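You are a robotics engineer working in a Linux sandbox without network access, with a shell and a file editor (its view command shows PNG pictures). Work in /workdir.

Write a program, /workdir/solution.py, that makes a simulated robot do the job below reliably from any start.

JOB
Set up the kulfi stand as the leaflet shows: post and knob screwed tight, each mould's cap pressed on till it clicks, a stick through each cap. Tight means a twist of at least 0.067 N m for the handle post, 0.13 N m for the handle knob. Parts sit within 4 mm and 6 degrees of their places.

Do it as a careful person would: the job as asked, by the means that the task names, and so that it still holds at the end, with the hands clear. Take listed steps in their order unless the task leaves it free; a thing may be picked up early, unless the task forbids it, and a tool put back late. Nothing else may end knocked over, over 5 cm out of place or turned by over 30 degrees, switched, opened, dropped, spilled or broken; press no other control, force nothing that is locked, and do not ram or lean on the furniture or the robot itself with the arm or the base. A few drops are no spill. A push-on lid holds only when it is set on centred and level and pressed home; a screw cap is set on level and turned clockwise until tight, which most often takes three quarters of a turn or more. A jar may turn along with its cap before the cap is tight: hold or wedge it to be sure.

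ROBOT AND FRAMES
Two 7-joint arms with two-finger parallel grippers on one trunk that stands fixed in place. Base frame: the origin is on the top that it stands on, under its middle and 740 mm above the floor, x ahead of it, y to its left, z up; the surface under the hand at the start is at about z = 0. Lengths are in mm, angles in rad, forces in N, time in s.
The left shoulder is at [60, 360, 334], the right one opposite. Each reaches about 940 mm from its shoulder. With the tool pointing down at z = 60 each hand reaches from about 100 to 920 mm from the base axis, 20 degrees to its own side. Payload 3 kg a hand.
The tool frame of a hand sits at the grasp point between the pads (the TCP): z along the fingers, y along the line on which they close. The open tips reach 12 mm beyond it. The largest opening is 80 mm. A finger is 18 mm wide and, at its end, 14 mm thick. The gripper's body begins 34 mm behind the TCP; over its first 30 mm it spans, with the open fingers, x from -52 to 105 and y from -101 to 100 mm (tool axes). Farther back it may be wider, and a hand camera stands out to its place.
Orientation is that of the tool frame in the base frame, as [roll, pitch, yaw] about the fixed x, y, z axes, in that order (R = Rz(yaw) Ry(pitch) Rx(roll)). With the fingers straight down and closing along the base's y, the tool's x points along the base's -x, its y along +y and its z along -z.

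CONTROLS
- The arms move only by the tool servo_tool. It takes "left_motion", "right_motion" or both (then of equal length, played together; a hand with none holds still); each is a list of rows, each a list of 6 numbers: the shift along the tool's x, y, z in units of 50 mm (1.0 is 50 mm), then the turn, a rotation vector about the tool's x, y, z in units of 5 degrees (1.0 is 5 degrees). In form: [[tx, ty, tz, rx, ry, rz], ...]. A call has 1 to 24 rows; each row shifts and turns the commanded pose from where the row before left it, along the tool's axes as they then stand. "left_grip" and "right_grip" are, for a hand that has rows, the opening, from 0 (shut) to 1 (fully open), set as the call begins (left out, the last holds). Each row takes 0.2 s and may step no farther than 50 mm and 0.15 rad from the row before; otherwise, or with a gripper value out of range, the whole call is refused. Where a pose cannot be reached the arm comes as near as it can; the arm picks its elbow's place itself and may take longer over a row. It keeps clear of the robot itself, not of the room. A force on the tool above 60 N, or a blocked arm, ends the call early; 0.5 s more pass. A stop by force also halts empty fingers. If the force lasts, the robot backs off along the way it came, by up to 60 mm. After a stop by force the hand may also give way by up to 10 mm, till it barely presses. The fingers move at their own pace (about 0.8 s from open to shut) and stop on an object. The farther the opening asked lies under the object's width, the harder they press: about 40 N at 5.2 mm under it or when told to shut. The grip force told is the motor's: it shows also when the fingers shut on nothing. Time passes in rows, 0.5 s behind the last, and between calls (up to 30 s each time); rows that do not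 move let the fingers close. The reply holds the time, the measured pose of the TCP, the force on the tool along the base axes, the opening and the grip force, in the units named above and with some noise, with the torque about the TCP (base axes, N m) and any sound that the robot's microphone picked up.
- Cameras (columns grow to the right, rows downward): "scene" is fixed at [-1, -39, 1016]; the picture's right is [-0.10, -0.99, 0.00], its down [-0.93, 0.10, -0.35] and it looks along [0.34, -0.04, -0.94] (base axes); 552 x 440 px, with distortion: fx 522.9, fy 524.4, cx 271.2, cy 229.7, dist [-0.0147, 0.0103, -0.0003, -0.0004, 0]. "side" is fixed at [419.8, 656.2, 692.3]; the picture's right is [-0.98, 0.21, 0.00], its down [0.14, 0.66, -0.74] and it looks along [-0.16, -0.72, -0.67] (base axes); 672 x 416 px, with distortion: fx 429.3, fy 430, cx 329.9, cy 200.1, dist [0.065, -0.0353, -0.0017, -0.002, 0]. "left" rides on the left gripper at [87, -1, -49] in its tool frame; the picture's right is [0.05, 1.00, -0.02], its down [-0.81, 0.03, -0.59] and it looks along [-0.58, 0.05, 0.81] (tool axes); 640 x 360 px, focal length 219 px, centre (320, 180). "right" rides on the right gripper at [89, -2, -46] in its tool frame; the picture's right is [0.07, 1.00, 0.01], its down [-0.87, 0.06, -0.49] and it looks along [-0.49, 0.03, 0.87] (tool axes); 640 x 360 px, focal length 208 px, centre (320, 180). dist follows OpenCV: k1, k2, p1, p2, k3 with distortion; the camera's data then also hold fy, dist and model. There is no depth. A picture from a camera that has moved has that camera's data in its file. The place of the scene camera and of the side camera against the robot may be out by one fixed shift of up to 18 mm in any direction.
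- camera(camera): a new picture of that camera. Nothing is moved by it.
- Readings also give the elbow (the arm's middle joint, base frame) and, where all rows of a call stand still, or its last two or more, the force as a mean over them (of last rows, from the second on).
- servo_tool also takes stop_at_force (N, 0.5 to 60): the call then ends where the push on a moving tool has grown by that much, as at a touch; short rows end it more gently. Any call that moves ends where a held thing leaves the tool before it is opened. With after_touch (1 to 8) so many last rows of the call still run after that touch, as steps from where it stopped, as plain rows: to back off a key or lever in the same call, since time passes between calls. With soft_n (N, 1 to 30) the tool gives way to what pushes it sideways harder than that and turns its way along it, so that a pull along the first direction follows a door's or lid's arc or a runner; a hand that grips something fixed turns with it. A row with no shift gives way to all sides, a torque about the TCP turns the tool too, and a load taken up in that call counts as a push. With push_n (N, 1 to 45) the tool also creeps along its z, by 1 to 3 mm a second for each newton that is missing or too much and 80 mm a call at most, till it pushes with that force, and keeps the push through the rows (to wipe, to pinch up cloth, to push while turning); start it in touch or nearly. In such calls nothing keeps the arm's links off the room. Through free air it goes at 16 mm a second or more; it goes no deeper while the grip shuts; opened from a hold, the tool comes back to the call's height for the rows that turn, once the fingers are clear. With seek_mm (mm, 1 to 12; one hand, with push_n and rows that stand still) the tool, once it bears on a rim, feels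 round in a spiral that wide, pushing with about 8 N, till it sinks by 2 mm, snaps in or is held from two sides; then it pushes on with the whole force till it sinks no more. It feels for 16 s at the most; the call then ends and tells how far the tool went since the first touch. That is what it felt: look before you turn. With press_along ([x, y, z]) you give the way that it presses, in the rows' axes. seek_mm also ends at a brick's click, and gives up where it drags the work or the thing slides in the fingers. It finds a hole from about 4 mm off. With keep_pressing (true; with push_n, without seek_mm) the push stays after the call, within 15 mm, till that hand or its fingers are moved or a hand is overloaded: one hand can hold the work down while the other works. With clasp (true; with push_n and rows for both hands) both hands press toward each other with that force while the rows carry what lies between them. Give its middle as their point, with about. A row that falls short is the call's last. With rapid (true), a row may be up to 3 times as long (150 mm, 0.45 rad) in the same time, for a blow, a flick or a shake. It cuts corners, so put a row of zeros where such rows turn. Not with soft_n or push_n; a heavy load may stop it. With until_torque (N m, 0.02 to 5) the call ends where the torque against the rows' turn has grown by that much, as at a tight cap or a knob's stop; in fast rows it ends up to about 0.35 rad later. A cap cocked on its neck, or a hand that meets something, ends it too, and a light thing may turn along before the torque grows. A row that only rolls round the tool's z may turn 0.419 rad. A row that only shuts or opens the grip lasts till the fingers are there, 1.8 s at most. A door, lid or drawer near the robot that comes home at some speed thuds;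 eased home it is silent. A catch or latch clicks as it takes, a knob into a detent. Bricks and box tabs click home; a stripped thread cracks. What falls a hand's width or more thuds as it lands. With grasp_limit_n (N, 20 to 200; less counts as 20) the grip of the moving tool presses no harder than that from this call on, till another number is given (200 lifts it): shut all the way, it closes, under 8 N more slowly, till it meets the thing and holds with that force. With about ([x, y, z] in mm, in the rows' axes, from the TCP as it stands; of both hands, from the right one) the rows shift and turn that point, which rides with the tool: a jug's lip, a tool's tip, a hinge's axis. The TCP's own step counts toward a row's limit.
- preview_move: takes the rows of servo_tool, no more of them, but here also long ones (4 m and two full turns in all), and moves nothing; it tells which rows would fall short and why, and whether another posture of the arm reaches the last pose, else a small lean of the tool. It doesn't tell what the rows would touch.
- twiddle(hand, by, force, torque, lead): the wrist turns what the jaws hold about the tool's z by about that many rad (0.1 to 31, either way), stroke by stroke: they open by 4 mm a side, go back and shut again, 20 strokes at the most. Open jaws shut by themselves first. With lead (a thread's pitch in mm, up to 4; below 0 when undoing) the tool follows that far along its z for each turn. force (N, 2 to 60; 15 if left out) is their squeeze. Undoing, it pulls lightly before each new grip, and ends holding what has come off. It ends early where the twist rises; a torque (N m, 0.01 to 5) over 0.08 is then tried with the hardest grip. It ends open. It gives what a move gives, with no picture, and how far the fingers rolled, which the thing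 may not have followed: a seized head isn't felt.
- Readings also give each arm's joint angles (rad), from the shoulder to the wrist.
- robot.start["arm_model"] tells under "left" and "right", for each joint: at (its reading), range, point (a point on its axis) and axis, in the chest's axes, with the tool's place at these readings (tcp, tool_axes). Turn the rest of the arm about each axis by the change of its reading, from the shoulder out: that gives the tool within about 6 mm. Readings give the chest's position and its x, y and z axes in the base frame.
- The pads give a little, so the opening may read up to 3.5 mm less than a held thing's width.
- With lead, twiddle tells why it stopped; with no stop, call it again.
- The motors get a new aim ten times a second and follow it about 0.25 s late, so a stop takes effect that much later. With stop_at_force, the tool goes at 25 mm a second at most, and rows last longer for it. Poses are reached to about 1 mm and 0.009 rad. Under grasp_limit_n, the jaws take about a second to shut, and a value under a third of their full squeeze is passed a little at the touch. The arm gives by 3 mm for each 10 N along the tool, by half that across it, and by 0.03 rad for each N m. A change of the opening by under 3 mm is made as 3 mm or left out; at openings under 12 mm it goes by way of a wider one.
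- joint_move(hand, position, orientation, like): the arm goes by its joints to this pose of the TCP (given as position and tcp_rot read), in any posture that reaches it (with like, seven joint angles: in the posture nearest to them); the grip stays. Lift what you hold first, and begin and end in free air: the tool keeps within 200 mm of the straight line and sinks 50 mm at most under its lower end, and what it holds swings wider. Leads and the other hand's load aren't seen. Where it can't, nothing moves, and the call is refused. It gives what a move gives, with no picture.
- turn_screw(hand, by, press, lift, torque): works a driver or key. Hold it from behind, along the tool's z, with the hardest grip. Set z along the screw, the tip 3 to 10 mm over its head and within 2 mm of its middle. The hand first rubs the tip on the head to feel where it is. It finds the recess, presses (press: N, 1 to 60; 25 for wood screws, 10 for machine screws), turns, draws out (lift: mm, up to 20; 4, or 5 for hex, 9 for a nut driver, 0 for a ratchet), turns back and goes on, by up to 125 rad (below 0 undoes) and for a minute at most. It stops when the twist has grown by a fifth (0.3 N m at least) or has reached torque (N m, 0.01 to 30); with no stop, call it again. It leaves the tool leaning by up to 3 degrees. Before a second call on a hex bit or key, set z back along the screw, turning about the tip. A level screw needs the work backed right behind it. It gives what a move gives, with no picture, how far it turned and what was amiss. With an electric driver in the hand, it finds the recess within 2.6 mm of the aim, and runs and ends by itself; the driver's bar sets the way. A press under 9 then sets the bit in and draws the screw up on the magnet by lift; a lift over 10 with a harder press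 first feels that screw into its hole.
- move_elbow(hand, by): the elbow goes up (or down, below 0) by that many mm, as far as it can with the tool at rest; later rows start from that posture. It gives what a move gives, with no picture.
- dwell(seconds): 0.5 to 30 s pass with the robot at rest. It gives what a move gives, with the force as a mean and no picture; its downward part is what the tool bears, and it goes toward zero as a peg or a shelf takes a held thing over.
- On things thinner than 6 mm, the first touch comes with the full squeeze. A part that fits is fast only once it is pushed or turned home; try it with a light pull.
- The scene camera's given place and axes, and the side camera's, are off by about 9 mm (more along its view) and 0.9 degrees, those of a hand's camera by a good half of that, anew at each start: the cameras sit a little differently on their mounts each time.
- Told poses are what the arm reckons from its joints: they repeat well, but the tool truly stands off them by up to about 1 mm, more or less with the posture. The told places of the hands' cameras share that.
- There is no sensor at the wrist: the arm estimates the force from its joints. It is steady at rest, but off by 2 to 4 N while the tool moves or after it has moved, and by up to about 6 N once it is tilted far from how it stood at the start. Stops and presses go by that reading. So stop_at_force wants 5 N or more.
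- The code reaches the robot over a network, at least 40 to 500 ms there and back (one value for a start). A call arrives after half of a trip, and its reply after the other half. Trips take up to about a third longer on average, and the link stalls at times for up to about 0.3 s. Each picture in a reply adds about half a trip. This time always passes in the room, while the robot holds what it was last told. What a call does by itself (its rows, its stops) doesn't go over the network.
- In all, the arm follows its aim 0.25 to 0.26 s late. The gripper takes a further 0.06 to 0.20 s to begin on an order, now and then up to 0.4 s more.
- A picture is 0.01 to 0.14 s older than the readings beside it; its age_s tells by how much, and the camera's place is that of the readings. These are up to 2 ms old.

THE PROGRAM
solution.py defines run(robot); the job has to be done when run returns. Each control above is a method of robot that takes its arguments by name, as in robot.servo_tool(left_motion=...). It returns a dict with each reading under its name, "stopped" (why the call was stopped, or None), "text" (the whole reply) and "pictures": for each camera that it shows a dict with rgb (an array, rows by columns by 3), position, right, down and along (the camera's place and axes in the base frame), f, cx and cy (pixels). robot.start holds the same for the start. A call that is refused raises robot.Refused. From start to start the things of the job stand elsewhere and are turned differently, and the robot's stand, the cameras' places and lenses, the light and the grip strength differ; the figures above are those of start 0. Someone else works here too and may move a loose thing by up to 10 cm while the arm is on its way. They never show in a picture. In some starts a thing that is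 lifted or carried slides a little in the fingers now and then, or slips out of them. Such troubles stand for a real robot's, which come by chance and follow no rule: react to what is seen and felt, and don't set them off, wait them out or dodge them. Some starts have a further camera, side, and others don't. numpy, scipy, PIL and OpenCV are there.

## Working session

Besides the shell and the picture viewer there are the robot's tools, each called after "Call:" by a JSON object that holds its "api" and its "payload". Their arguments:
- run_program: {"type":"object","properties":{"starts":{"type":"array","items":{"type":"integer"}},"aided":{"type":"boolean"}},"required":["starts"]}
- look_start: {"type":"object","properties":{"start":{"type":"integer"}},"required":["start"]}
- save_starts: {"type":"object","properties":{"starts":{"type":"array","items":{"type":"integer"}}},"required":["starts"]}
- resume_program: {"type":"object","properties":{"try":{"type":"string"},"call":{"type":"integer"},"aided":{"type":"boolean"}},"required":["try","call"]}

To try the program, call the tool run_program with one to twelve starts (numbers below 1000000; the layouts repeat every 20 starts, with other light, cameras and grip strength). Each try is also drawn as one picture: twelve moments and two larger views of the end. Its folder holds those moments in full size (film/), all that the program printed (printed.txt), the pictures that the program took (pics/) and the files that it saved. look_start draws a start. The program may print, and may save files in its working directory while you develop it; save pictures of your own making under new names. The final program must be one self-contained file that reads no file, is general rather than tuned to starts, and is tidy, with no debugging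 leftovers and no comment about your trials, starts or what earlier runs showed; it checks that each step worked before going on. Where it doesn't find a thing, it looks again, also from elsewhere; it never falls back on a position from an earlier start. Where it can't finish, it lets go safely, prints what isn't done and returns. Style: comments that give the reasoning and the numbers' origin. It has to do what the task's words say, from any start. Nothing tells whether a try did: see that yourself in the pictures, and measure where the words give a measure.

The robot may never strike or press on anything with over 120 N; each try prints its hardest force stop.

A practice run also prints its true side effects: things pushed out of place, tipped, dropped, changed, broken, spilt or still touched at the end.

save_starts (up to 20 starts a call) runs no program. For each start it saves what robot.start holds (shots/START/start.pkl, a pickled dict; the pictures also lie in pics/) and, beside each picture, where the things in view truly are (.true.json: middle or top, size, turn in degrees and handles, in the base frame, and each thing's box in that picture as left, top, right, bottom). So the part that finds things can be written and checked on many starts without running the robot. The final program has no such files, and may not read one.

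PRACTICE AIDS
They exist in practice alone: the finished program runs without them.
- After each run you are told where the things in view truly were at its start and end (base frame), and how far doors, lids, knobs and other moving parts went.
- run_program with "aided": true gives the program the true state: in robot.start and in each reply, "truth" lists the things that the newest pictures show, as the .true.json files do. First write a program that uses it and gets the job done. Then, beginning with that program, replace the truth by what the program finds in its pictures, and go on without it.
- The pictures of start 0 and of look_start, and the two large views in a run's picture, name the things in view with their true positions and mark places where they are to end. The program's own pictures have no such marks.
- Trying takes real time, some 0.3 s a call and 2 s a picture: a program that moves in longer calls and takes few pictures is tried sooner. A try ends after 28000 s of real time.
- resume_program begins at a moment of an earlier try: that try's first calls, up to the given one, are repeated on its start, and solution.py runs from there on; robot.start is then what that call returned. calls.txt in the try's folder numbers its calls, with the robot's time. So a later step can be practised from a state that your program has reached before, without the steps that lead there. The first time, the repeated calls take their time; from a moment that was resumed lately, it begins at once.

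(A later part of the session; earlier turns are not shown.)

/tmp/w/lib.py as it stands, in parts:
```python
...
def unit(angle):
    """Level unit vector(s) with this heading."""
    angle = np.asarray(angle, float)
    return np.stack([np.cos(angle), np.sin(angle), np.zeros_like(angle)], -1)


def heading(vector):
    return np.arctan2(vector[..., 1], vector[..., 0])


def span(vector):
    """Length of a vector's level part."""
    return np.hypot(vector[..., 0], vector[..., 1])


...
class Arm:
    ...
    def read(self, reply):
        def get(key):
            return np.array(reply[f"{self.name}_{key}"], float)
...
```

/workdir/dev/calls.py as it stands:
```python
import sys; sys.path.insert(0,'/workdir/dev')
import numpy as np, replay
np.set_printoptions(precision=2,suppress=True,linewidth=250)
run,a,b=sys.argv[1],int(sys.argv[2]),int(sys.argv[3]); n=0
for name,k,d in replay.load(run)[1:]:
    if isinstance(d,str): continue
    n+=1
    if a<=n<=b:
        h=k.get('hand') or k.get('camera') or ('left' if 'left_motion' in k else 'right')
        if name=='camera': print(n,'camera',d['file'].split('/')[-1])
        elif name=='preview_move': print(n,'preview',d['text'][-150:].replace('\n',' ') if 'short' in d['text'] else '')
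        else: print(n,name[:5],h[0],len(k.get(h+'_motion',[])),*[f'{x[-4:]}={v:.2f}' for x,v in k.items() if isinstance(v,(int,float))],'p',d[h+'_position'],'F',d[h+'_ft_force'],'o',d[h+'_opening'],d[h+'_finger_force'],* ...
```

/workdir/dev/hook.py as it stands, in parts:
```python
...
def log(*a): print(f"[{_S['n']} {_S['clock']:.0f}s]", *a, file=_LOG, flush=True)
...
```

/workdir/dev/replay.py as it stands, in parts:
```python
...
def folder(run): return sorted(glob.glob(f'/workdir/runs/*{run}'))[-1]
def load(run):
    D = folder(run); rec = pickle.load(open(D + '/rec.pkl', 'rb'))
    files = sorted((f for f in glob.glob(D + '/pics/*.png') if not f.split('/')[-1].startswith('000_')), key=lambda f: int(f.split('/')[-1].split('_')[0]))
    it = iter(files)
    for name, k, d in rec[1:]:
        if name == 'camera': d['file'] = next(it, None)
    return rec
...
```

```bash
cd /tmp/w && cat > st.py <<'E'
import sys,re; sys.path.insert(0,'/workdir/dev')
import numpy as np, replay, lib as M
from scipy.spatial.transform import Rotation as R
np.set_printoptions(precision=1,suppress=True,linewidth=220)
for run in sys.argv[1:]:
    rec=[r for r in replay.load(run)[1:] if not isinstance(r[2],str)]
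    L=open(replay.folder(run)+'/log.txt').read().split('\n'); on=False; print(run)
    for i,l in enumerate(L):
        if '> add stick' in l: on=True
        if on and '< bring' in l:
            n=int(l[1:].split()[0]); held=np.array(l.split('held [')[1].strip(' ]').split(),float)
            d=[r[2] for r in rec[:n] if r[0]=='camera'][-1]; h='right' if 'bring right' in l else 'left'
            p=np.array(d[h+'_position']); A=R.from_euler('xyz',d[h+'_tcp_rot']).as_matrix()
            T=[t for t in d['truth'] if t['name']=='kulfi stick']; t=min(T,key=lambda t:np.linalg.norm(t['centre']-p))
            m=min((t for t in d['truth'] if t['name']=='kulfi mould'),key=lambda t:M.span(t['centre']-p))
            low=[x for x in L[i:i+8] if '< lower' in x]; e=rec[n-1][2]; p2=np.array(e[h+'_position']); A2=R.from_euler('xyz',e[h+'_tcp_rot']).as_matrix()
            c=A2@((t['centre']-p)@A); yaw=M.heading(A2[:,1])-np.pi/2; F=np.stack([M.unit(yaw),M.unit(yaw+np.pi/2),M.UP])
            print(n,'true mid-TCP',F@c,'est foot-TCP',F@A2@held[:3],'TCP-mould',(F@(p2-m['centre']))[:2],'size',t['size'],{k:v for k,v in t.items() if k not in('name','centre','size','box','yaw')},low[0].split('=')[-1] if low else '')
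E
python3 st.py 036_start70 036_start65 036_start72 | cut -c1-200
```

```text
036_start70Traceback (most recent call last):
  File "/tmp/w/st.py", line 13, in <module>
    p=np.array(d[h+'_position']); A=R.from_euler('xyz',d[h+'_tcp_rot']).as_matrix()
               ~^^^^^^^^^^^^^^^
KeyError: 'right_position'
```

```bash
cd /workdir; python3 dev/calls.py 036_start70 570 580 | grep camera; python3 dev/calls.py 036_start70 420 430 | grep camera; cat dev/crop.py dev/mont.py
```

```text
576 camera 624_left.png
579 camera 627_left.png
420 camera 463_left.png
425 camera 468_left.png
import sys,cv2,numpy as np
# usage: crop.py out cols size  file:cx:cy:half[:rot] ...
out,cols,size=sys.argv[1],int(sys.argv[2]),int(sys.argv[3])
ims=[]
for a in sys.argv[4:]:
    p=a.split(':'); im=cv2.imread(p[0]); cx,cy,h=map(int,p[1:4])
    im=cv2.copyMakeBorder(im,h,h,h,h,0)[cy:cy+2*h,cx:cx+2*h]
    im=cv2.resize(im,(size,size),interpolation=cv2.INTER_CUBIC)
    im=(255*(im/255.)**0.7).astype(np.uint8)
    if len(p)>4: im=im[::-1,::-1].copy()
    ims.append(im)
while len(ims)%cols: ims.append(np.zeros_like(ims[0]))
cv2.imwrite(out,np.vstack([np.hstack(ims[i:i+cols]) for i in range(0,len(ims),cols)]))
import sys,cv2,glob,numpy as np
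def mont(files,out,cols=3,scale=1.0):
    ims=[]
    for f in files:
        im=cv2.imread(f) if isinstance(f,str) else f
        im=cv2.resize(im,(int(640*scale),int(360*scale)),interpolation=cv2.INTER_CUBIC)
        im=(255*(im/255.)**0.7).astype(np.uint8)
        if isinstance(f,str): cv2.putText(im,f.split('/')[-1][:-4],(5,18),0,0.55,(0,255,255),1)
        ims.append(im)
    while len(ims)%cols: ims.append(np.zeros_like(ims[0]))
    cv2.imwrite(out,np.vstack([np.hstack(ims[i:i+cols]) for i in range(0,len(ims),cols)]))
if __name__=='__main__':
    mont(sys.argv[4:],sys.argv[1],int(sys.argv[2]),float(sys.argv[3]))
```

```bash
cd /tmp/w && sed -i "s/p=np.array(d\[h+'_position'\]); A=R.from_euler('xyz',d\[h+'_tcp_rot'\])/k=max(i for i,r in enumerate(rec[:n]) if r[0]=='camera'); b=rec[k-1][2]; p=np.array(b[h+'_position']); A=R.from_euler('xyz',b[h+'_tcp_rot'])/" st.py && python3 st.py 036_start70 036_start65 036_start72 | cut -c1-200; cd /workdir; P=runs/036_start70/pics; python3 dev/crop.py v/a.png 3 520 $P/624_left.png:320:120:110 $P/627_left.png:320:120:110 $P/1293_right.png:320:150:110
```

```text
036_start70
1019 true mid-TCP [  0.2   0.3 -56.1] est foot-TCP [   0.7   -0.  -124.7] TCP-mould [-0.9  0.4] size [6.0, 6.0, 136.0] {'tilt': 0, 'foot_top_z': [116.0, 252.0]}  -1.15
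1063 true mid-TCP [  0.    0.  -56.8] est foot-TCP [   1.3   -0.4 -125.1] TCP-mould [-0.9 -0. ] size [6.0, 6.0, 136.0] {'tilt': 0, 'foot_top_z': [116.0, 252.0]}  -1.39
1105 true mid-TCP [  0.1  -0.8 -56.1] est foot-TCP [   0.6    0.3 -125.5] TCP-mould [-0.9  0.3] size [6.0, 6.0, 136.0] {'tilt': 0, 'foot_top_z': [117.0, 253.0]}  -1.98
1150 true mid-TCP [  0.9   0.  -56. ] est foot-TCP [   1.2   -0.3 -124.9] TCP-mould [-2.2 -0.2] size [6.0, 6.0, 136.0] {'tilt': 0, 'foot_top_z': [116.0, 252.0]}  -1.33
1192 true mid-TCP [  0.3  -0.2 -55.8] est foot-TCP [   1.7    0.1 -124.8] TCP-mould [-1.5 -1.1] size [6.0, 6.0, 136.0] {'tilt': 0, 'foot_top_z': [117.0, 253.0]}  -1.68
1235 true mid-TCP [  0.3  -0.7 -77.4] est foot-TCP [  -0.2   -0.1 -125. ] TCP-mould [0.9 0.7] size [6.0, 6.0, 136.0] {'tilt': 0, 'foot_top_z': [94.0, 230.0]}  19.41
1252 true mid-TCP [ -0.6  -0.7 -77. ] est foot-TCP [  -1.6    0.  -125.2] TCP-mould [1.  0.7] size [6.0, 6.0, 136.0] {'tilt': 2, 'foot_top_z': [95.0, 231.0]}  19.10
1271 true mid-TCP [ -6.4  -0.4 -76.2] est foot-TCP [  -2.7   -1.1 -125.2] TCP-mould [5.7 0.9] size [6.0, 6.0, 136.0] {'tilt': 6, 'foot_top_z': [100.0, 236.0]}  8.69
1292 true mid-TCP [-25.1   0.  -58.5] est foot-TCP [  -6.5    0.3 -125.3] TCP-mould [ 7.6 -0.4] size [6.0, 6.0, 136.0] {'tilt': 27, 'foot_top_z': [120.0, 245.0]}  79.25
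1312 true mid-TCP [-28.8  -1.  -57.6] est foot-TCP [ -14.2   -0.6 -124.9] TCP-mould [13.9 -0.3] size [6.0, 6.0, 136.0] {'tilt': 29, 'foot_top_z': [121.0, 244.0]}  76.50
1330 true mid-TCP [-31.6   0.1 -55.9] est foot-TCP [ -12.8   -0.1 -124.4] TCP-mould [13.3 -0.1] size [6.0, 6.0, 136.0] {'tilt': 32, 'foot_top_z': [124.0, 243.0]}  -10.79
036_start65
1014 true mid-TCP [ -0.9   0.3 -54.8] est foot-TCP [  -1.2    0.2 -124.4] TCP-mould [2.3 0.4] size [6.0, 6.0, 134.0] {'tilt': 1, 'foot_top_z': [120.0, 254.0]}  -2.43
1057 true mid-TCP [  0.4  -0.1 -54.4] est foot-TCP [  -0.5   -0.2 -124.6] TCP-mould [ 0.9 -1.2] size [6.0, 6.0, 134.0] {'tilt': 0, 'foot_top_z': [120.0, 255.0]}  -2.85
1103 true mid-TCP [ -1.6   1.  -55. ] est foot-TCP [  -3.     0.1 -124.7] TCP-mould [ 3.9 -0.8] size [6.0, 6.0, 134.0] {'tilt': 1, 'foot_top_z': [120.0, 254.0]}  -2.54
1147 true mid-TCP [  0.5  -0.3 -73.4] est foot-TCP [  -1.2   -0.1 -124.6] TCP-mould [ 2.1 -0.4] size [6.0, 6.0, 134.0] {'tilt': 0, 'foot_top_z': [100.0, 235.0]}  15.82
1165 true mid-TCP [ -2.1   0.7 -72.6] est foot-TCP [  -2.2    0.2 -124.8] TCP-mould [ 3.1 -0.6] size [6.0, 6.0, 134.0] {'tilt': 2, 'foot_top_z': [101.0, 236.0]}  15.28
1182 true mid-TCP [ -2.    0.1 -73.1] est foot-TCP [  -1.1    0.2 -124.8] TCP-mould [ 0.7 -0.5] size [6.0, 6.0, 134.0] {'tilt': 2, 'foot_top_z': [102.0, 236.0]}  15.13
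1201 true mid-TCP [ -2.3  -0.3 -73.3] est foot-TCP [  -0.6   -0.2 -125. ] TCP-mould [-0.1  0.3] size [6.0, 6.0, 134.0] {'tilt': 3, 'foot_top_z': [102.0, 237.0]} 
1227 true mid-TCP [-24.1   1.3 -54.9] est foot-TCP [  -5.9    1.4 -125.1] TCP-mould [ 5.8 -0.9] size [6.0, 6.0, 134.0] {'tilt': 27, 'foot_top_z': [126.0, 249.0]}  18.59
1246 true mid-TCP [-24.4   0.1 -54.7] est foot-TCP [  -4.6    0.2 -125.2] TCP-mould [5.3 0.1] size [6.0, 6.0, 134.0] {'tilt': 27, 'foot_top_z': [125.0, 249.0]}  17.44
1265 true mid-TCP [-24.4   0.4 -54.8] est foot-TCP [  -2.1    0.1 -124.9] TCP-mould [ 2.4 -1.3] size [6.0, 6.0, 134.0] {'tilt': 26, 'foot_top_z': [125.0, 249.0]}  71.13
1288 true mid-TCP [-39.6   0.7 -41.7] est foot-TCP [  -4.5    1.1 -124.9] TCP-mould [ 3.7 -0.7] size [6.0, 6.0, 134.0] {'tilt': 47, 'foot_top_z': [152.0, 249.0]} 
1305 true mid-TCP [-44.    0.5  32.4] est foot-TCP [  -3.6    0.9 -124.9] TCP-mould [4.2 0.8] size [6.0, 6.0, 134.0] {'tilt': 129, 'foot_top_z': [229.0, 319.0]} 
1324 true mid-TCP [-42.3   1.   32.4] est foot-TCP [  -4.6    1.3 -124.7] TCP-mould [ 3.8 -0.1] size [6.0, 6.0, 134.0] {'tilt': 128, 'foot_top_z': [229.0, 318.0]} 
036_start72
958 true mid-TCP [ -1.2  -0.1 -56.1] est foot-TCP [  -1.8    0.6 -126.6] TCP-mould [1.4 0.3] size [6.0, 6.0, 138.0] {'tilt': 2, 'foot_top_z': [120.0, 258.0]}  -2.17
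1001 true mid-TCP [ -1.    0.  -56.8] est foot-TCP [  -2.1    0.2 -127.7] TCP-mould [1.5 0.2] size [6.0, 6.0, 138.0] {'tilt': 0, 'foot_top_z': [120.0, 258.0]}  -2.33
1045 true mid-TCP [ -0.   -0.4 -55.9] est foot-TCP [   0.7   -0.3 -126.7] TCP-mould [-1.3 -0.4] size [6.0, 6.0, 138.0] {'tilt': 1, 'foot_top_z': [121.0, 259.0]}  -1.58
1088 true mid-TCP [ -1.9   0.2 -54.8] est foot-TCP [  -2.     1.1 -126.3] TCP-mould [ 1.3 -0.1] size [6.0, 6.0, 138.0] {'tilt': 2, 'foot_top_z': [121.0, 259.0]}  -2.87
1131 true mid-TCP [ -1.   -0.4 -55.6] est foot-TCP [   0.9   -0.2 -126.2] TCP-mould [-0.8  0.2] size [6.0, 6.0, 138.0] {'tilt': 1, 'foot_top_z': [120.0, 259.0]}  -1.56
1172 true mid-TCP [ -0.2  -0.1 -55.9] est foot-TCP [   0.2    0.1 -126.1] TCP-mould [0.4 0.4] size [6.0, 6.0, 138.0] {'tilt': 2, 'foot_top_z': [120.0, 258.0]}  -1.18
```

View /workdir/v/a.png

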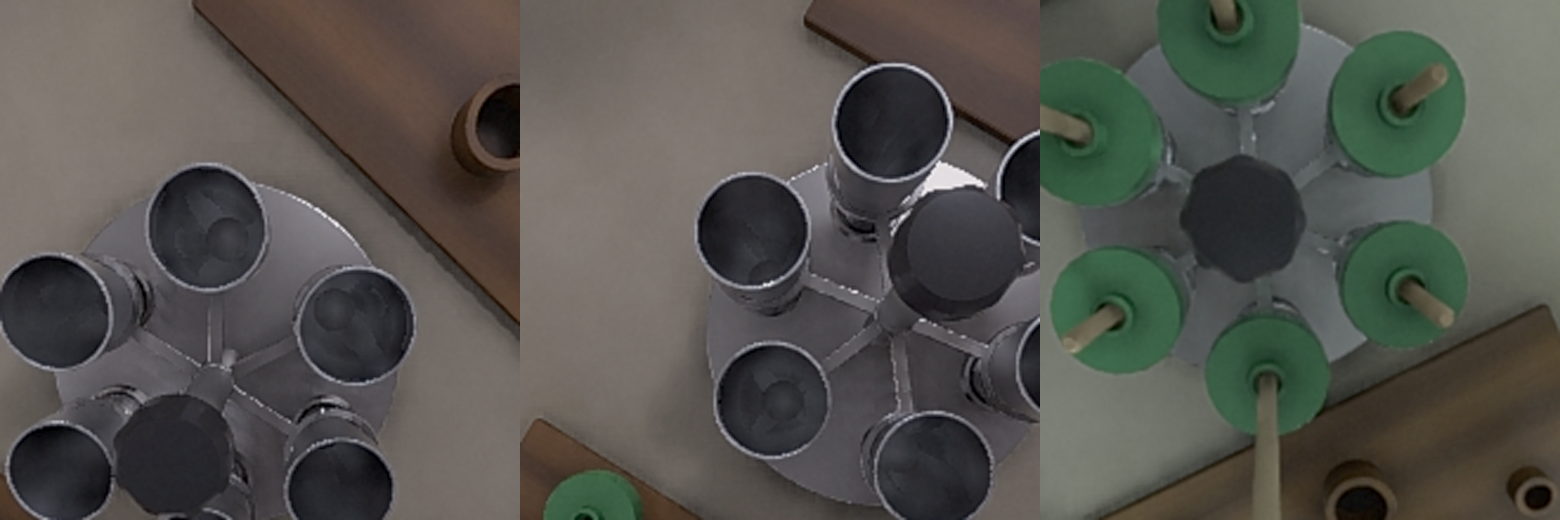

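```bash
cd /tmp/w && cat > sl.py <<'E'
import sys,re,glob,pickle; sys.path.insert(0,'/workdir/dev')
import numpy as np, lib as M
from scipy.spatial.transform import Rotation as R
np.set_printoptions(precision=1,suppress=True,linewidth=220)
N={'mould':'kulfi mould','stick':'kulfi stick','post':'handle post','knob':'handle knob','cap':'kulfi mould cap'}; tot=0
for D in sorted(glob.glob('/workdir/runs/0[23]*')):
    try: L=open(D+'/log.txt').read().split('\n'); rec=[r for r in pickle.load(open(D+'/rec.pkl','rb'))[1:] if not isinstance(r[2],str)]
    except Exception: continue
    k=0
    for i,l in enumerate(L):
        if 'left the tool' in l and 'stopped:' in l:
            n=int(l[1:].split()[0]); d=rec[n-1][2]; h='left' if 'left hand' in l else 'right'; b=rec[n-2][2] if h+'_opening' in rec[n-2][2] else {}
            print(D[-12:],n,'carry',k,'OUT',[x.split('> ')[-1] for x in L[:i] if '> add' in x][-1:],b.get(h+'_position'),d[h+'_position'],d[h+'_opening'],d.get('heard'))
        if '< take' in l and 'held [' in l:
            k+=1; tot+=1; kind=l.split('take ')[1].split()[0]; n=int(l[1:].split()[0]); held=np.array(l.split('held [')[1].strip(' ]').split(),float)[:3]
            c=[j for j in range(n,min(n+14,len(rec))) if rec[j][0]=='camera']
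            if not c or not rec[c[0]][2].get('truth') or kind not in N: continue
            h=rec[c[0]][1]['camera']; b=[r[2] for r in rec[:c[0]] if h+'_position' in r[2]][-1]; p=np.array(b[h+'_position']); A=R.from_euler('xyz',b[h+'_tcp_rot']).as_matrix()
            low=[x for x in L[i:i+14] if '< lower' in x]; br=[x for x in L[i:i+14] if '< bring' in x]; low=float(low[0].split('=')[-1]) if low and 'None' not in low[0] else np.nan
            fit=np.array(br[0].split('held [')[1].strip(' ]').split(),float) if br else np.zeros(6)
            T=[t for t in rec[c[0]][2]['truth'] if t['name']==N[kind] and np.linalg.norm(t['centre']-p)<100]
            if T:
                t=min(T,key=lambda t:np.linalg.norm(t['centre']-p)); est=p+A@(held*(1-t['size'][2]/2/np.linalg.norm(held))); e=t['centre']-est
                if np.linalg.norm(e)>3.2: print(D[-12:],n,'carry',k,kind,'slid',e,'tilt',t.get('tilt'),'fit',A@(fit[:3]-held),'lower',low,'open',b[h+'_opening'])
            elif br and (np.linalg.norm(fit[:3]-held)>3 or abs(low)>3.2): print(D[-12:],n,'carry',k,kind,'fit',A@(fit[:3]-held),fit[4],'lower',low)
print(tot)
E
python3 sl.py | cut -c1-170
```

```text
/032_start40 770 carry 10 cap slid [ 49.6 -28.3 -72.7] tilt 0 fit [-0.2 -0.1 -0.4] lower 0.25 open 44.1
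/032_start40 1078 carry 17 stick slid [-0.1 -0.2  3.5] tilt 0 fit [0.  2.1 0.1] lower -2.88 open 5.4
/032_start40 1164 carry 19 stick slid [0.2 0.1 4.3] tilt 0 fit [1.1 2.3 0.7] lower -3.25 open 5.4
/032_start42 1064 carry 18 stick slid [-0.9  1.1  3. ] tilt 0 fit [1.1 1.5 0.7] lower -2.62 open 6.2
/032_start42 1104 carry 19 stick slid [-1.1  1.1  2.9] tilt 0 fit [0.5 1.3 0.2] lower -3.48 open 6.0
/032_start48 668 carry 8 mould slid [-2.7 -0.5 -2.5] tilt 3 fit [-1.9 -0.6 -0.7] lower 1.12 open 40.7
/032_start49 1422 carry 20 stick slid [ 0.1 -0.   3.4] tilt 0 fit [0.2 0.8 0.1] lower -4.07 open 5.7
/032_start50 1302 carry 19 stick slid [  0.3  -0.1 -16.8] tilt 1 fit [-0.4 -1.2 -0.6] lower 16.03 open 4.8
/035_start43 784 carry 11 cap fit [ 0.1 -0.  -0.4] -0.39 lower 6.17
/035_start51 180 carry 1 OUT ['add post'] None [297.7, 99.2, 234.4] 0.0 thud
/035_start57 854 carry 13 OUT ['add cap'] None [327.6, -223.2, 192.6] 0.0 thud
/035_start57 1029 carry 17 OUT ['add stick'] None [352.1, -111.9, 299.7] 0.0 thud
/036_start60 828 carry 12 cap slid [-20.1 -55.3 -73.4] tilt 0 fit [-0.5 -0.  -0.2] lower 1.35 open 44.0
/036_start60 877 carry 13 cap slid [ 55.2  11.  -71.5] tilt 0 fit [ 0.1  0.1 -0.7] lower 1.03 open 43.7
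/036_start60 1097 carry 18 stick slid [-0.3 -0.5  3.3] tilt 0 fit [0.1 0.9 0.3] lower -3.38 open 5.6
/036_start61 614 carry 6 mould slid [-0.4  3.2 -1.1] tilt 5 fit [-0.3  1.1 -1.5] lower -1.11 open 42.8
/036_start61 700 carry 7 OUT ['add mould'] [483.5, -72.9, 77.7] [483.0, -72.8, 105.5] 18.5 None
/036_start62 431 carry 4 OUT ['add mould'] [332.6, 303.3, 119.3] [332.2, 302.8, 264.8] 16.6 None
/036_start65 442 carry 4 OUT ['add mould'] [347.5, 299.4, 89.8] [347.8, 299.1, 117.5] 11.6 None
/036_start65 1136 carry 18 stick slid [  0.    1.3 -16. ] tilt 1 fit [-0.4 -0.1 -0.6] lower 15.82 open 4.6
/036_start68 503 carry 4 mould slid [-1.1 -0.2 -3.7] tilt 0 fit [ 0.2  0.2 -2.6] lower 0.81 open 41.8
/036_start68 864 carry 11 cap fit [-0.6  1.9 -3.1] -0.59 lower 1.18
/036_start69 1180 carry 15 stick slid [-1.6  0.7  4.3] tilt 0 fit [-1.7  0.8  1.1] lower -3.84 open 5.8
/036_start69 1223 carry 16 stick slid [-0.3  0.3  7.4] tilt 0 fit [1.2 0.5 0.5] lower -7.71 open 5.8
/036_start69 1309 carry 18 stick slid [-0.7  0.   4.2] tilt 0 fit [1.  1.3 0.9] lower -4.09 open 5.8
/036_start70 1224 carry 20 stick slid [  0.4  -0.1 -21. ] tilt 1 fit [-0.  -0.3 -0.1] lower 19.41 open 4.6
/036_start72 1077 carry 18 stick slid [-0.4 -0.1  3.7] tilt 0 fit [1.2 2.3 0.5] lower -2.87 open 6.2
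/036_start75 1382 carry 18 stick slid [-0.2  0.2  4. ] tilt 0 fit [1.7 1.4 0.4] lower -3.9 open 5.8
/036_start75 1467 carry 20 stick slid [-0.1  0.5  3.7] tilt 0 fit [2.2 2.6 0.3] lower -4.4 open 5.8
525
```

```bash
cd /workdir; for a in "036_start65 1133 1138" "036_start70 1221 1225" "036_start69 1220 1224" "036_start70 1178 1182" "036_start65 439 443" "036_start61 697 701" "036_start62 427 432" "036_start68 500 505"; do echo $a; python3 dev/calls.py $a | grep -v preview | cut -c1-120; done
```

```text
036_start65 1133 1138
1133 servo r 2 p [463.7, -328.2, 157.0] F [-1.7, 1.3, 1.4] o 18.6 0.0  
1134 servo r 7 orce=7.00 p [462.8, -328.2, 124.7] F [0.2, 0.7, 1.0] o 18.6 0.0  
1135 servo r 1 grip=0.00 p [462.8, -328.2, 124.8] F [0.4, 0.6, 1.2] o 6.1 53.7  
1136 servo r 3 p [463.2, -328.2, 152.7] F [0.0, -0.1, 0.5] o 4.6 54.3  
1137 servo r 6 p [462.9, -328.2, 301.0] F [0.5, 0.1, -1.3] o 4.6 54.0  
036_start70 1221 1225
1221 servo r 2 p [439.5, -316.3, 157.8] F [0.0, -0.2, -1.0] o 18.4 0.1  
1222 servo r 7 orce=7.00 p [439.7, -316.2, 125.6] F [0.0, -0.4, 0.1] o 18.4 0.0  
1223 servo r 1 grip=0.00 p [439.7, -316.2, 125.6] F [-0.2, -0.4, 0.1] o 6.0 56.3  
1224 servo r 3 p [439.1, -316.1, 153.7] F [-0.7, -0.5, -1.8] o 4.7 56.0  
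1225 servo r 6 p [439.2, -317.0, 300.1] F [-0.4, 0.7, -0.5] o 4.6 55.8  
036_start69 1220 1224
1220 servo r 2 p [398.3, -216.2, 147.4] F [0.6, -1.0, 1.1] o 18.4 0.2  
1221 servo r 7 orce=7.00 p [398.2, -216.0, 115.0] F [0.9, -0.6, 0.4] o 18.4 0.0  
1222 servo r 1 grip=0.00 p [398.2, -216.1, 115.1] F [0.9, -0.6, 0.4] o 5.8 40.8  
1223 servo r 3 p [398.2, -215.6, 142.8] F [2.3, -1.3, -0.1] o 5.8 41.1  
1224 servo r 6 p [397.0, -215.2, 288.0] F [0.9, -1.7, -0.3] o 5.8 41.0  
036_start70 1178 1182
1178 servo r 2 p [443.2, -232.8, 157.1] F [-0.3, -1.3, 0.7] o 17.8 0.1  
1179 servo r 7 orce=7.00 p [442.5, -232.6, 125.9] F [0.5, -0.6, -0.5] o 17.8 0.1  
1180 servo r 1 grip=0.00 p [442.5, -232.6, 125.8] F [0.8, -0.5, -0.4] o 6.2 55.8  
1181 servo r 3 p [442.6, -232.7, 153.4] F [0.1, -0.8, -1.4] o 6.0 56.2  
1182 servo r 6 p [442.5, -233.5, 301.1] F [1.2, -0.4, -0.4] o 6.0 55.9  
036_start65 439 443
439 servo l 2 p [348.4, 298.9, 114.3] F [-0.8, -0.7, -0.8] o 55.1 0.2  
440 servo l 6 orce=7.00 p [347.4, 299.3, 89.8] F [-1.1, -2.0, -0.5] o 55.1 0.0  
441 servo l 1 grip=0.00 p [347.5, 299.4, 89.8] F [-1.1, -2.0, -0.4] o 41.2 54.4  
442 servo l 3 p [347.8, 299.1, 117.5] F [0.4, -0.2, -0.6] o 11.6 0.1 STOP 
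443 servo l 3 p [347.7, 299.1, 117.3] F [0.4, -0.2, -0.6] o 0.0 39.6  
036_start61 697 701
697 servo l 2 p [483.6, -72.6, 103.5] F [0.4, 0.3, -1.2] o 56.5 0.1  
698 servo l 6 orce=7.00 p [483.6, -73.1, 77.6] F [0.7, 0.5, -1.7] o 56.5 0.2  
699 servo l 1 grip=0.00 p [483.5, -72.9, 77.7] F [1.0, 0.4, -1.1] o 43.9 47.1  
700 servo l 3 p [483.0, -72.8, 105.5] F [0.0, 0.1, -1.9] o 18.5 0.0 STOP 
701 servo l 3 p [483.0, -72.9, 105.6] F [0.0, 0.1, -1.7] o 0.0 35.1  
036_start62 427 432
427 servo l 2 p [333.6, 303.3, 115.9] F [-2.3, 0.4, 0.6] o 55.8 0.1  
428 servo l 6 orce=7.00 p [333.0, 303.2, 91.7] F [-1.8, 1.7, 0.7] o 55.8 0.0  
429 servo l 1 grip=0.00 p [333.1, 302.4, 91.7] F [-0.2, 3.0, 0.7] o 42.1 52.0  
430 servo l 3 p [332.6, 303.3, 119.3] F [-0.1, 1.1, -1.2] o 42.1 52.0  
431 servo l 6 p [332.2, 302.8, 264.8] F [-2.0, -0.1, -0.8] o 16.6 0.0 STOP 
432 servo l 3 p [332.3, 302.7, 264.7] F [-2.1, 0.0, -0.9] o 0.0 38.6  
036_start68 500 505
500 servo l 2 p [368.3, -39.7, 101.4] F [-1.0, 2.4, -1.7] o 54.8 0.1  
501 servo l 6 orce=7.00 p [367.7, -38.7, 77.5] F [0.3, 1.3, -0.7] o 54.8 0.0  
502 servo l 1 grip=0.00 p [367.7, -38.8, 77.6] F [0.2, 1.0, -0.6] o 41.8 58.0  
503 servo l 3 p [367.8, -39.1, 105.2] F [1.1, 2.4, -1.8] o 41.8 58.4  
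504 servo l 6 p [367.7, -40.1, 255.0] F [-0.4, 1.2, -0.8] o 41.8 56.8  
```

```bash
cd /workdir; f() { sed 's/  */ /g; s/\[ /[/g; s/ \]/]/g; s/(V,V,V)//; s/row [0-9]* (row/(row/' | cut -c1-${1:-170}; }; for s in 86 75; do grep -E "ROLLED|swing|REFUSED|TROUBLE|says no|< take" runs/036_start$s/log.txt | f 190 | awk '{k=$3$4$5$6; if ($3!="robot" || c[k]++<5) print}' | head -44; echo; done
```

```text
[97 175s] robot says no left [187.87 349.2 58.81 -0.74 1.] (row 11: the arm would meet the robot's body; short by 18.0 mm and 0.0 rad; no clear posture reaches the last pose from here; it do
[98 175s] robot says no left [187.87 349.2 58.81 0.7 1.] (row 11: the arm would meet the robot's body; short by 21.0 mm and 0.0 rad; no clear posture reaches the last pose from here; it does
[98 175s] !! TROUBLE the left hand can't get at a post that way in choose_grasp
[112 201s] robot says no right [221.1 218.62 219.09 -0.18 0.3] row 3,4,5,6,7,8 (row 3: the arm would meet the other arm; short by 37.0 mm and 0.017 rad; another posture of the arm reaches th
[113 201s] robot says no right [231.31 250.28 203.93 -0.22 0.55] row 2,3,4,5 (row 2: the arm would meet the other arm; short by 9.0 mm and 0.0 rad; another posture of the arm reaches the las
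[114 201s] robot says no right [272.64 296.97 219.09 0.53 0.3] row 4,5,6,7,8 (row 4: the arm would meet the other arm; short by 7.0 mm and 0.087 rad; another posture of the arm reaches the l
[115 201s] robot says no right [255.35 317.45 203.93 0.54 0.55] row 6,7,8 (row 6: the arm would meet the other arm; short by 7.0 mm and 0.105 rad; another posture of the arm reaches the last
[116 201s] robot says no right [201.63 191.82 203.93 -0.19 0.55] row 3,4,5,6,7,8 (row 3: the arm would meet the other arm; short by 31.0 mm and 0.0 rad; another posture of the arm reaches th
[130 215s] !! TROUBLE the right hand can't get at a post that way in choose_grasp
[146 244s] < choose_grasp left True post[187.96 349.06 -3.19]  = [187.96 349.06 59.06 0.52 0.9] ROLLED [-2.3 1.56 1.54 2.91 -0.75 1.89 1.28]
[155 262s] REFUSED joint_move it found no way there; nothing moved
[155 262s] < swing [-2.3 1.56 1.54 2.91 -0.75 1.89 1.28] = False [-1.57 0.68 1.24 2.72 -0.66 1.77 0.58]
[155 262s] !! TROUBLE the left arm can't roll its forearm there in take
[164 274s] < swing [0. -0.12 0. 2.57 0. 1.19 -0.] = True [-0.02 -0.12 0.02 2.57 0. 1.19 -0.01]
[199 311s] < choose_grasp right True post[188.11 349.7 -3.05]  = [188.11 349.7 59.2 -0.7 1.] ROLLED [1.39 0.73 -0.19 1.66 1.48 1.01 0.92]
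[203 324s] REFUSED joint_move it found no way there; nothing moved
[203 324s] < swing [1.39 0.73 -0.19 1.66 1.48 1.01 0.92] = False [1.14 0.49 -0.08 1.93 1.18 0.96 0.92]
[203 324s] !! TROUBLE the right arm can't roll its forearm there in take
[207 332s] < swing [0.76 0.02 0. 2.46 0.65 0.89 0.89] = True [0.85 0.01 -0.1 2.46 0.65 0.9 0.88]
[223 352s] < choose_grasp right True post[188.19 349.57 -2.84]  = [188.19 349.57 59.4 3.23 -0.45] ROLLED [1.23 0.81 0.08 1.25 0.38 1.27 -2.08]
[229 368s] REFUSED joint_move it found no way there; nothing moved
[229 368s] < swing [1.23 0.81 0.08 1.25 0.38 1.27 -2.08] = False [1.07 0.47 0.09 1.77 0.21 1.01 -2.13]
[229 368s] !! TROUBLE the right arm can't roll its forearm there in take
[235 378s] < swing [0.9 -0.05 0. 2.55 -0. 0.64 -2.25] = True [0.88 -0.05 0.02 2.55 0. 0.65 -2.25]
[251 404s] < choose_grasp left True post[187.9 349.08 -3.49]  = [187.9 349.08 58.76 0.52 0.9] ROLLED [-2.3 1.56 1.54 2.92 -0.75 1.89 1.28]
[259 420s] REFUSED joint_move it found no way there; nothing moved
[259 420s] < swing [-2.3 1.56 1.54 2.92 -0.75 1.89 1.28] = False [-1.06 0.76 1.19 2.7 -0.48 1.65 0.48]
[259 420s] !! TROUBLE the left arm can't roll its forearm there in take
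[267 434s] < swing [-0.14 -0.17 0. 2.64 0.31 1.11 0.41] = True [-0.13 -0.17 -0. 2.64 0.31 1.11 0.41]
[302 469s] < choose_grasp right True post[188.2 349.63 -2.98]  = [188.2 349.63 59.27 -0.7 1.] ROLLED [1.39 0.73 -0.19 1.66 1.48 1.01 0.92]
[306 482s] REFUSED joint_move it found no way there; nothing moved
[306 482s] < swing [1.39 0.73 -0.19 1.66 1.48 1.01 0.92] = False [1.14 0.49 -0.09 1.93 1.18 0.96 0.92]
[306 482s] !! TROUBLE the right arm can't roll its forearm there in take
[310 490s] < swing [0.76 0.02 0. 2.46 0.65 0.89 0.89] = True [0.83 0.02 -0.08 2.46 0.65 0.89 0.88]
[331 512s] !! TROUBLE the right hand can't get at a post that way in choose_grasp
[347 542s] < choose_grasp left True post[187.95 349.11 -3.54]  = [187.95 349.11 58.71 0.52 0.9] ROLLED [1.77 1.17 -1.76 2.9 0.79 1.98 -0.62]
[356 560s] REFUSED joint_move it found no way there; nothing moved
[356 560s] < swing [1.77 1.17 -1.76 2.9 0.79 1.98 -0.62] = False [1.65 0.8 -1.47 2.79 0.47 1.64 -0.35]
[356 560s] !! TROUBLE the left arm can't roll its forearm there in take
[364 573s] < swing [1.01 0.14 0. 2.25 -0.32 1.18 -0.46] = True [1.02 0.14 -0.02 2.25 -0.32 1.18 -0.45]
[376 594s] robot says no left [187.76 349.01 58.68 -0.74 1.] (row 11: the arm would meet the robot's body; short by 17.0 mm and 0.0 rad; no clear posture reaches the last pose from here; it 
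[377 594s] robot says no left [187.76 349.01 58.68 0.7 1.] (row 11: the arm would meet the robot's body; short by 20.0 mm and 0.0 rad; no clear posture reaches the last pose from here; it do
[389 612s] < take post = open 14.6 w 15.1 held [-52.37 0. 33.91 0. 0. 0.]
[521 822s] < take knob = open 27.2 w 29.2 held [-23.63 0. 15.44 0. 0. 0.]

[104 189s] < take post = open 15.5 w 15.6 held [-41.43 0. 49.28 0. 0. 0.]
[199 358s] robot says no right [-105.04 159.92 219.09 1.17 0.3] row 19,20,21,22,23,24 (row 19: the arm would meet the other arm; short by 33.0 mm and 0.052 rad; no clear posture reaches the 
[200 358s] robot says no right [-66.41 149.24 219.09 0.35 0.3] row 20,21,22,23,24 (row 20: the arm would meet the other arm; short by 52.0 mm and 0.052 rad; another posture of the arm reache
[201 358s] robot says no right [-4.44 112.91 219.09 0.25 0.3] row 22,23,24 (row 22: the arm would meet the other arm; short by 30.0 mm and 0.017 rad; another posture of the arm reaches the l
[202 358s] robot says no right [-38.84 126.93 219.09 1.07 0.3] row 21,22,23,24 (row 21: the arm would meet the other arm; short by 72.0 mm and 0.105 rad; another posture of the arm reaches t
[203 358s] robot says no right [-93.24 132.29 219.09 1.87 0.3] row 20,21,22,23,24 (row 20: the arm would meet the other arm; short by 23.0 mm and 0.052 rad; no clear posture reaches the last
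[221 385s] < choose_grasp right True knob[-25.17 72.2 -9.44]  = [-25.17 72.2 11.09 4.8 -0.45] ROLLED [0.59 0.65 1.19 2.23 -0.56 1.21 -2.61]
[228 401s] REFUSED joint_move it found no way there; nothing moved
[228 401s] < swing [0.59 0.65 1.19 2.23 -0.56 1.21 -2.61] = False [0.71 0.21 0.79 2.44 -0.35 1. -1.56]
[228 401s] !! TROUBLE the right arm can't roll its forearm there in take
[234 410s] < swing [0.45 -0.07 0. 2.55 -0. 0.66 -1.5] = True [0.41 -0.07 0.04 2.55 0. 0.66 -1.5]
[248 444s] < swing [0.9 -0.13 0. 2.57 0. 1.21 0.] = True [0.94 -0.13 -0.04 2.57 -0. 1.21 0.01]
[255 453s] !! TROUBLE the left hand can't get at a knob that way in choose_grasp
[287 526s] < choose_grasp right True knob[-25.17 72.2 -9.44]  = [-25.17 72.2 11.09 4.8 -0.45] ROLLED [0.59 0.65 1.19 2.23 -0.56 1.21 -2.61]
[293 563s] REFUSED joint_move it found no way there; nothing moved
[293 563s] < swing [0.59 0.65 1.19 2.23 -0.56 1.21 -2.61] = False [0.62 0.11 0.9 2.41 -0.8 1.26 -2.28]
[293 563s] !! TROUBLE the right arm can't roll its forearm there in take
[298 572s] < swing [0.45 -0.07 0. 2.55 -0. 0.66 -2.25] = True [0.41 -0.07 0.04 2.54 0. 0.67 -2.25]
[320 603s] < choose_grasp right True knob[-25.17 72.2 -9.44]  = [-25.17 72.2 11.09 4.8 -0.45] ROLLED [0.59 0.65 1.19 2.23 -0.56 1.21 -2.61]
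[327 649s] REFUSED joint_move it found no way there; nothing moved
[327 649s] < swing [0.59 0.65 1.19 2.23 -0.56 1.21 -2.61] = False [0.54 0.14 0.97 2.38 -0.4 0.95 -2.42]
[327 649s] !! TROUBLE the right arm can't roll its forearm there in take
[333 658s] < swing [0.45 -0.07 0. 2.55 -0. 0.66 -2.25] = True [0.37 -0.07 0.08 2.54 0.01 0.67 -2.26]
[355 689s] < choose_grasp right True knob[-25.17 72.2 -9.44]  = [-25.17 72.2 11.09 4.8 -0.45] ROLLED [0.59 0.65 1.19 2.23 -0.56 1.21 -2.61]
[362 736s] REFUSED joint_move it found no way there; nothing moved
[362 736s] < swing [0.59 0.65 1.19 2.23 -0.56 1.21 -2.61] = False [0.6 0.14 0.92 2.33 -0.38 1.02 -2.8]
[362 736s] !! TROUBLE the right arm can't roll its forearm there in take
[368 746s] < swing [0.45 -0.07 0. 2.55 -0. 0.66 -3.] = True [0.41 -0.07 0.04 2.54 0.01 0.67 -3.01]
[382 783s] < swing [0.9 -0.44 0. 2.92 0. 0.66 0.75] = True [0.88 -0.44 0.02 2.91 0.02 0.67 0.74]
[391 791s] < choose_grasp left True knob[-25.17 72.2 -9.44]  = [-25.17 72.2 11.09 -7.85 -0.45] ROLLED [1.39 -0.06 0.36 2.84 -2.55 0.11 -3.55]
[406 831s] < swing [1.39 -0.06 0.36 2.84 -2.55 0.11 -3.55] = True [1.42 -0.06 0.34 2.85 -2.56 0.11 -3.55]
[413 841s] !! TROUBLE the grip missed a knob in take
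[428 873s] < swing [0.45 -0.44 0. 2.92 0. 0.66 -3.] = True [0.46 -0.44 -0.01 2.92 -0.01 0.66 -2.99]
[451 911s] !! TROUBLE no free seat was within reach in turn_stand
[495 980s] < take knob = open 28.2 w 30.3 held [-8.7 0. 18.71 0. 0. 0.]
[662 1283s] < take mould = open 40.0 w 41.1 held [-34.67 0. 72.31 0. 0. 0.]
[706 1349s] < take mould = open 40.0 w 41.1 held [-62.43 0. 49.82 0. 0. 0.]
[755 1415s] < take mould = open 39.3 w 41.1 held [-45.24 0. 65.88 0. 0. 0.]
[796 1471s] < take mould = open 39.4 w 41.1 held [-35.24 0. 73.41 0. 0. 0.]
[835 1523s] < take mould = open 39.4 w 41.1 held [-34.27 0. 72.79 0. 0. 0.]
[877 1580s] < take mould = open 40.1 w 41.1 held [-44.82 0. 66.91 0. 0. 0.]
[959 1700s] < take cap = open 45.4 w 46.9 held [-7.6 0. 14.5 0. 0. 0.]
[1009 1777s] < take cap = open 45.7 w 46.9 held [-7.82 0. 15.37 0. 0. 0.]
[1058 1851s] < take cap = open 45.2 w 46.9 held [-13.94 0. 12.29 0. 0. 0.]
```

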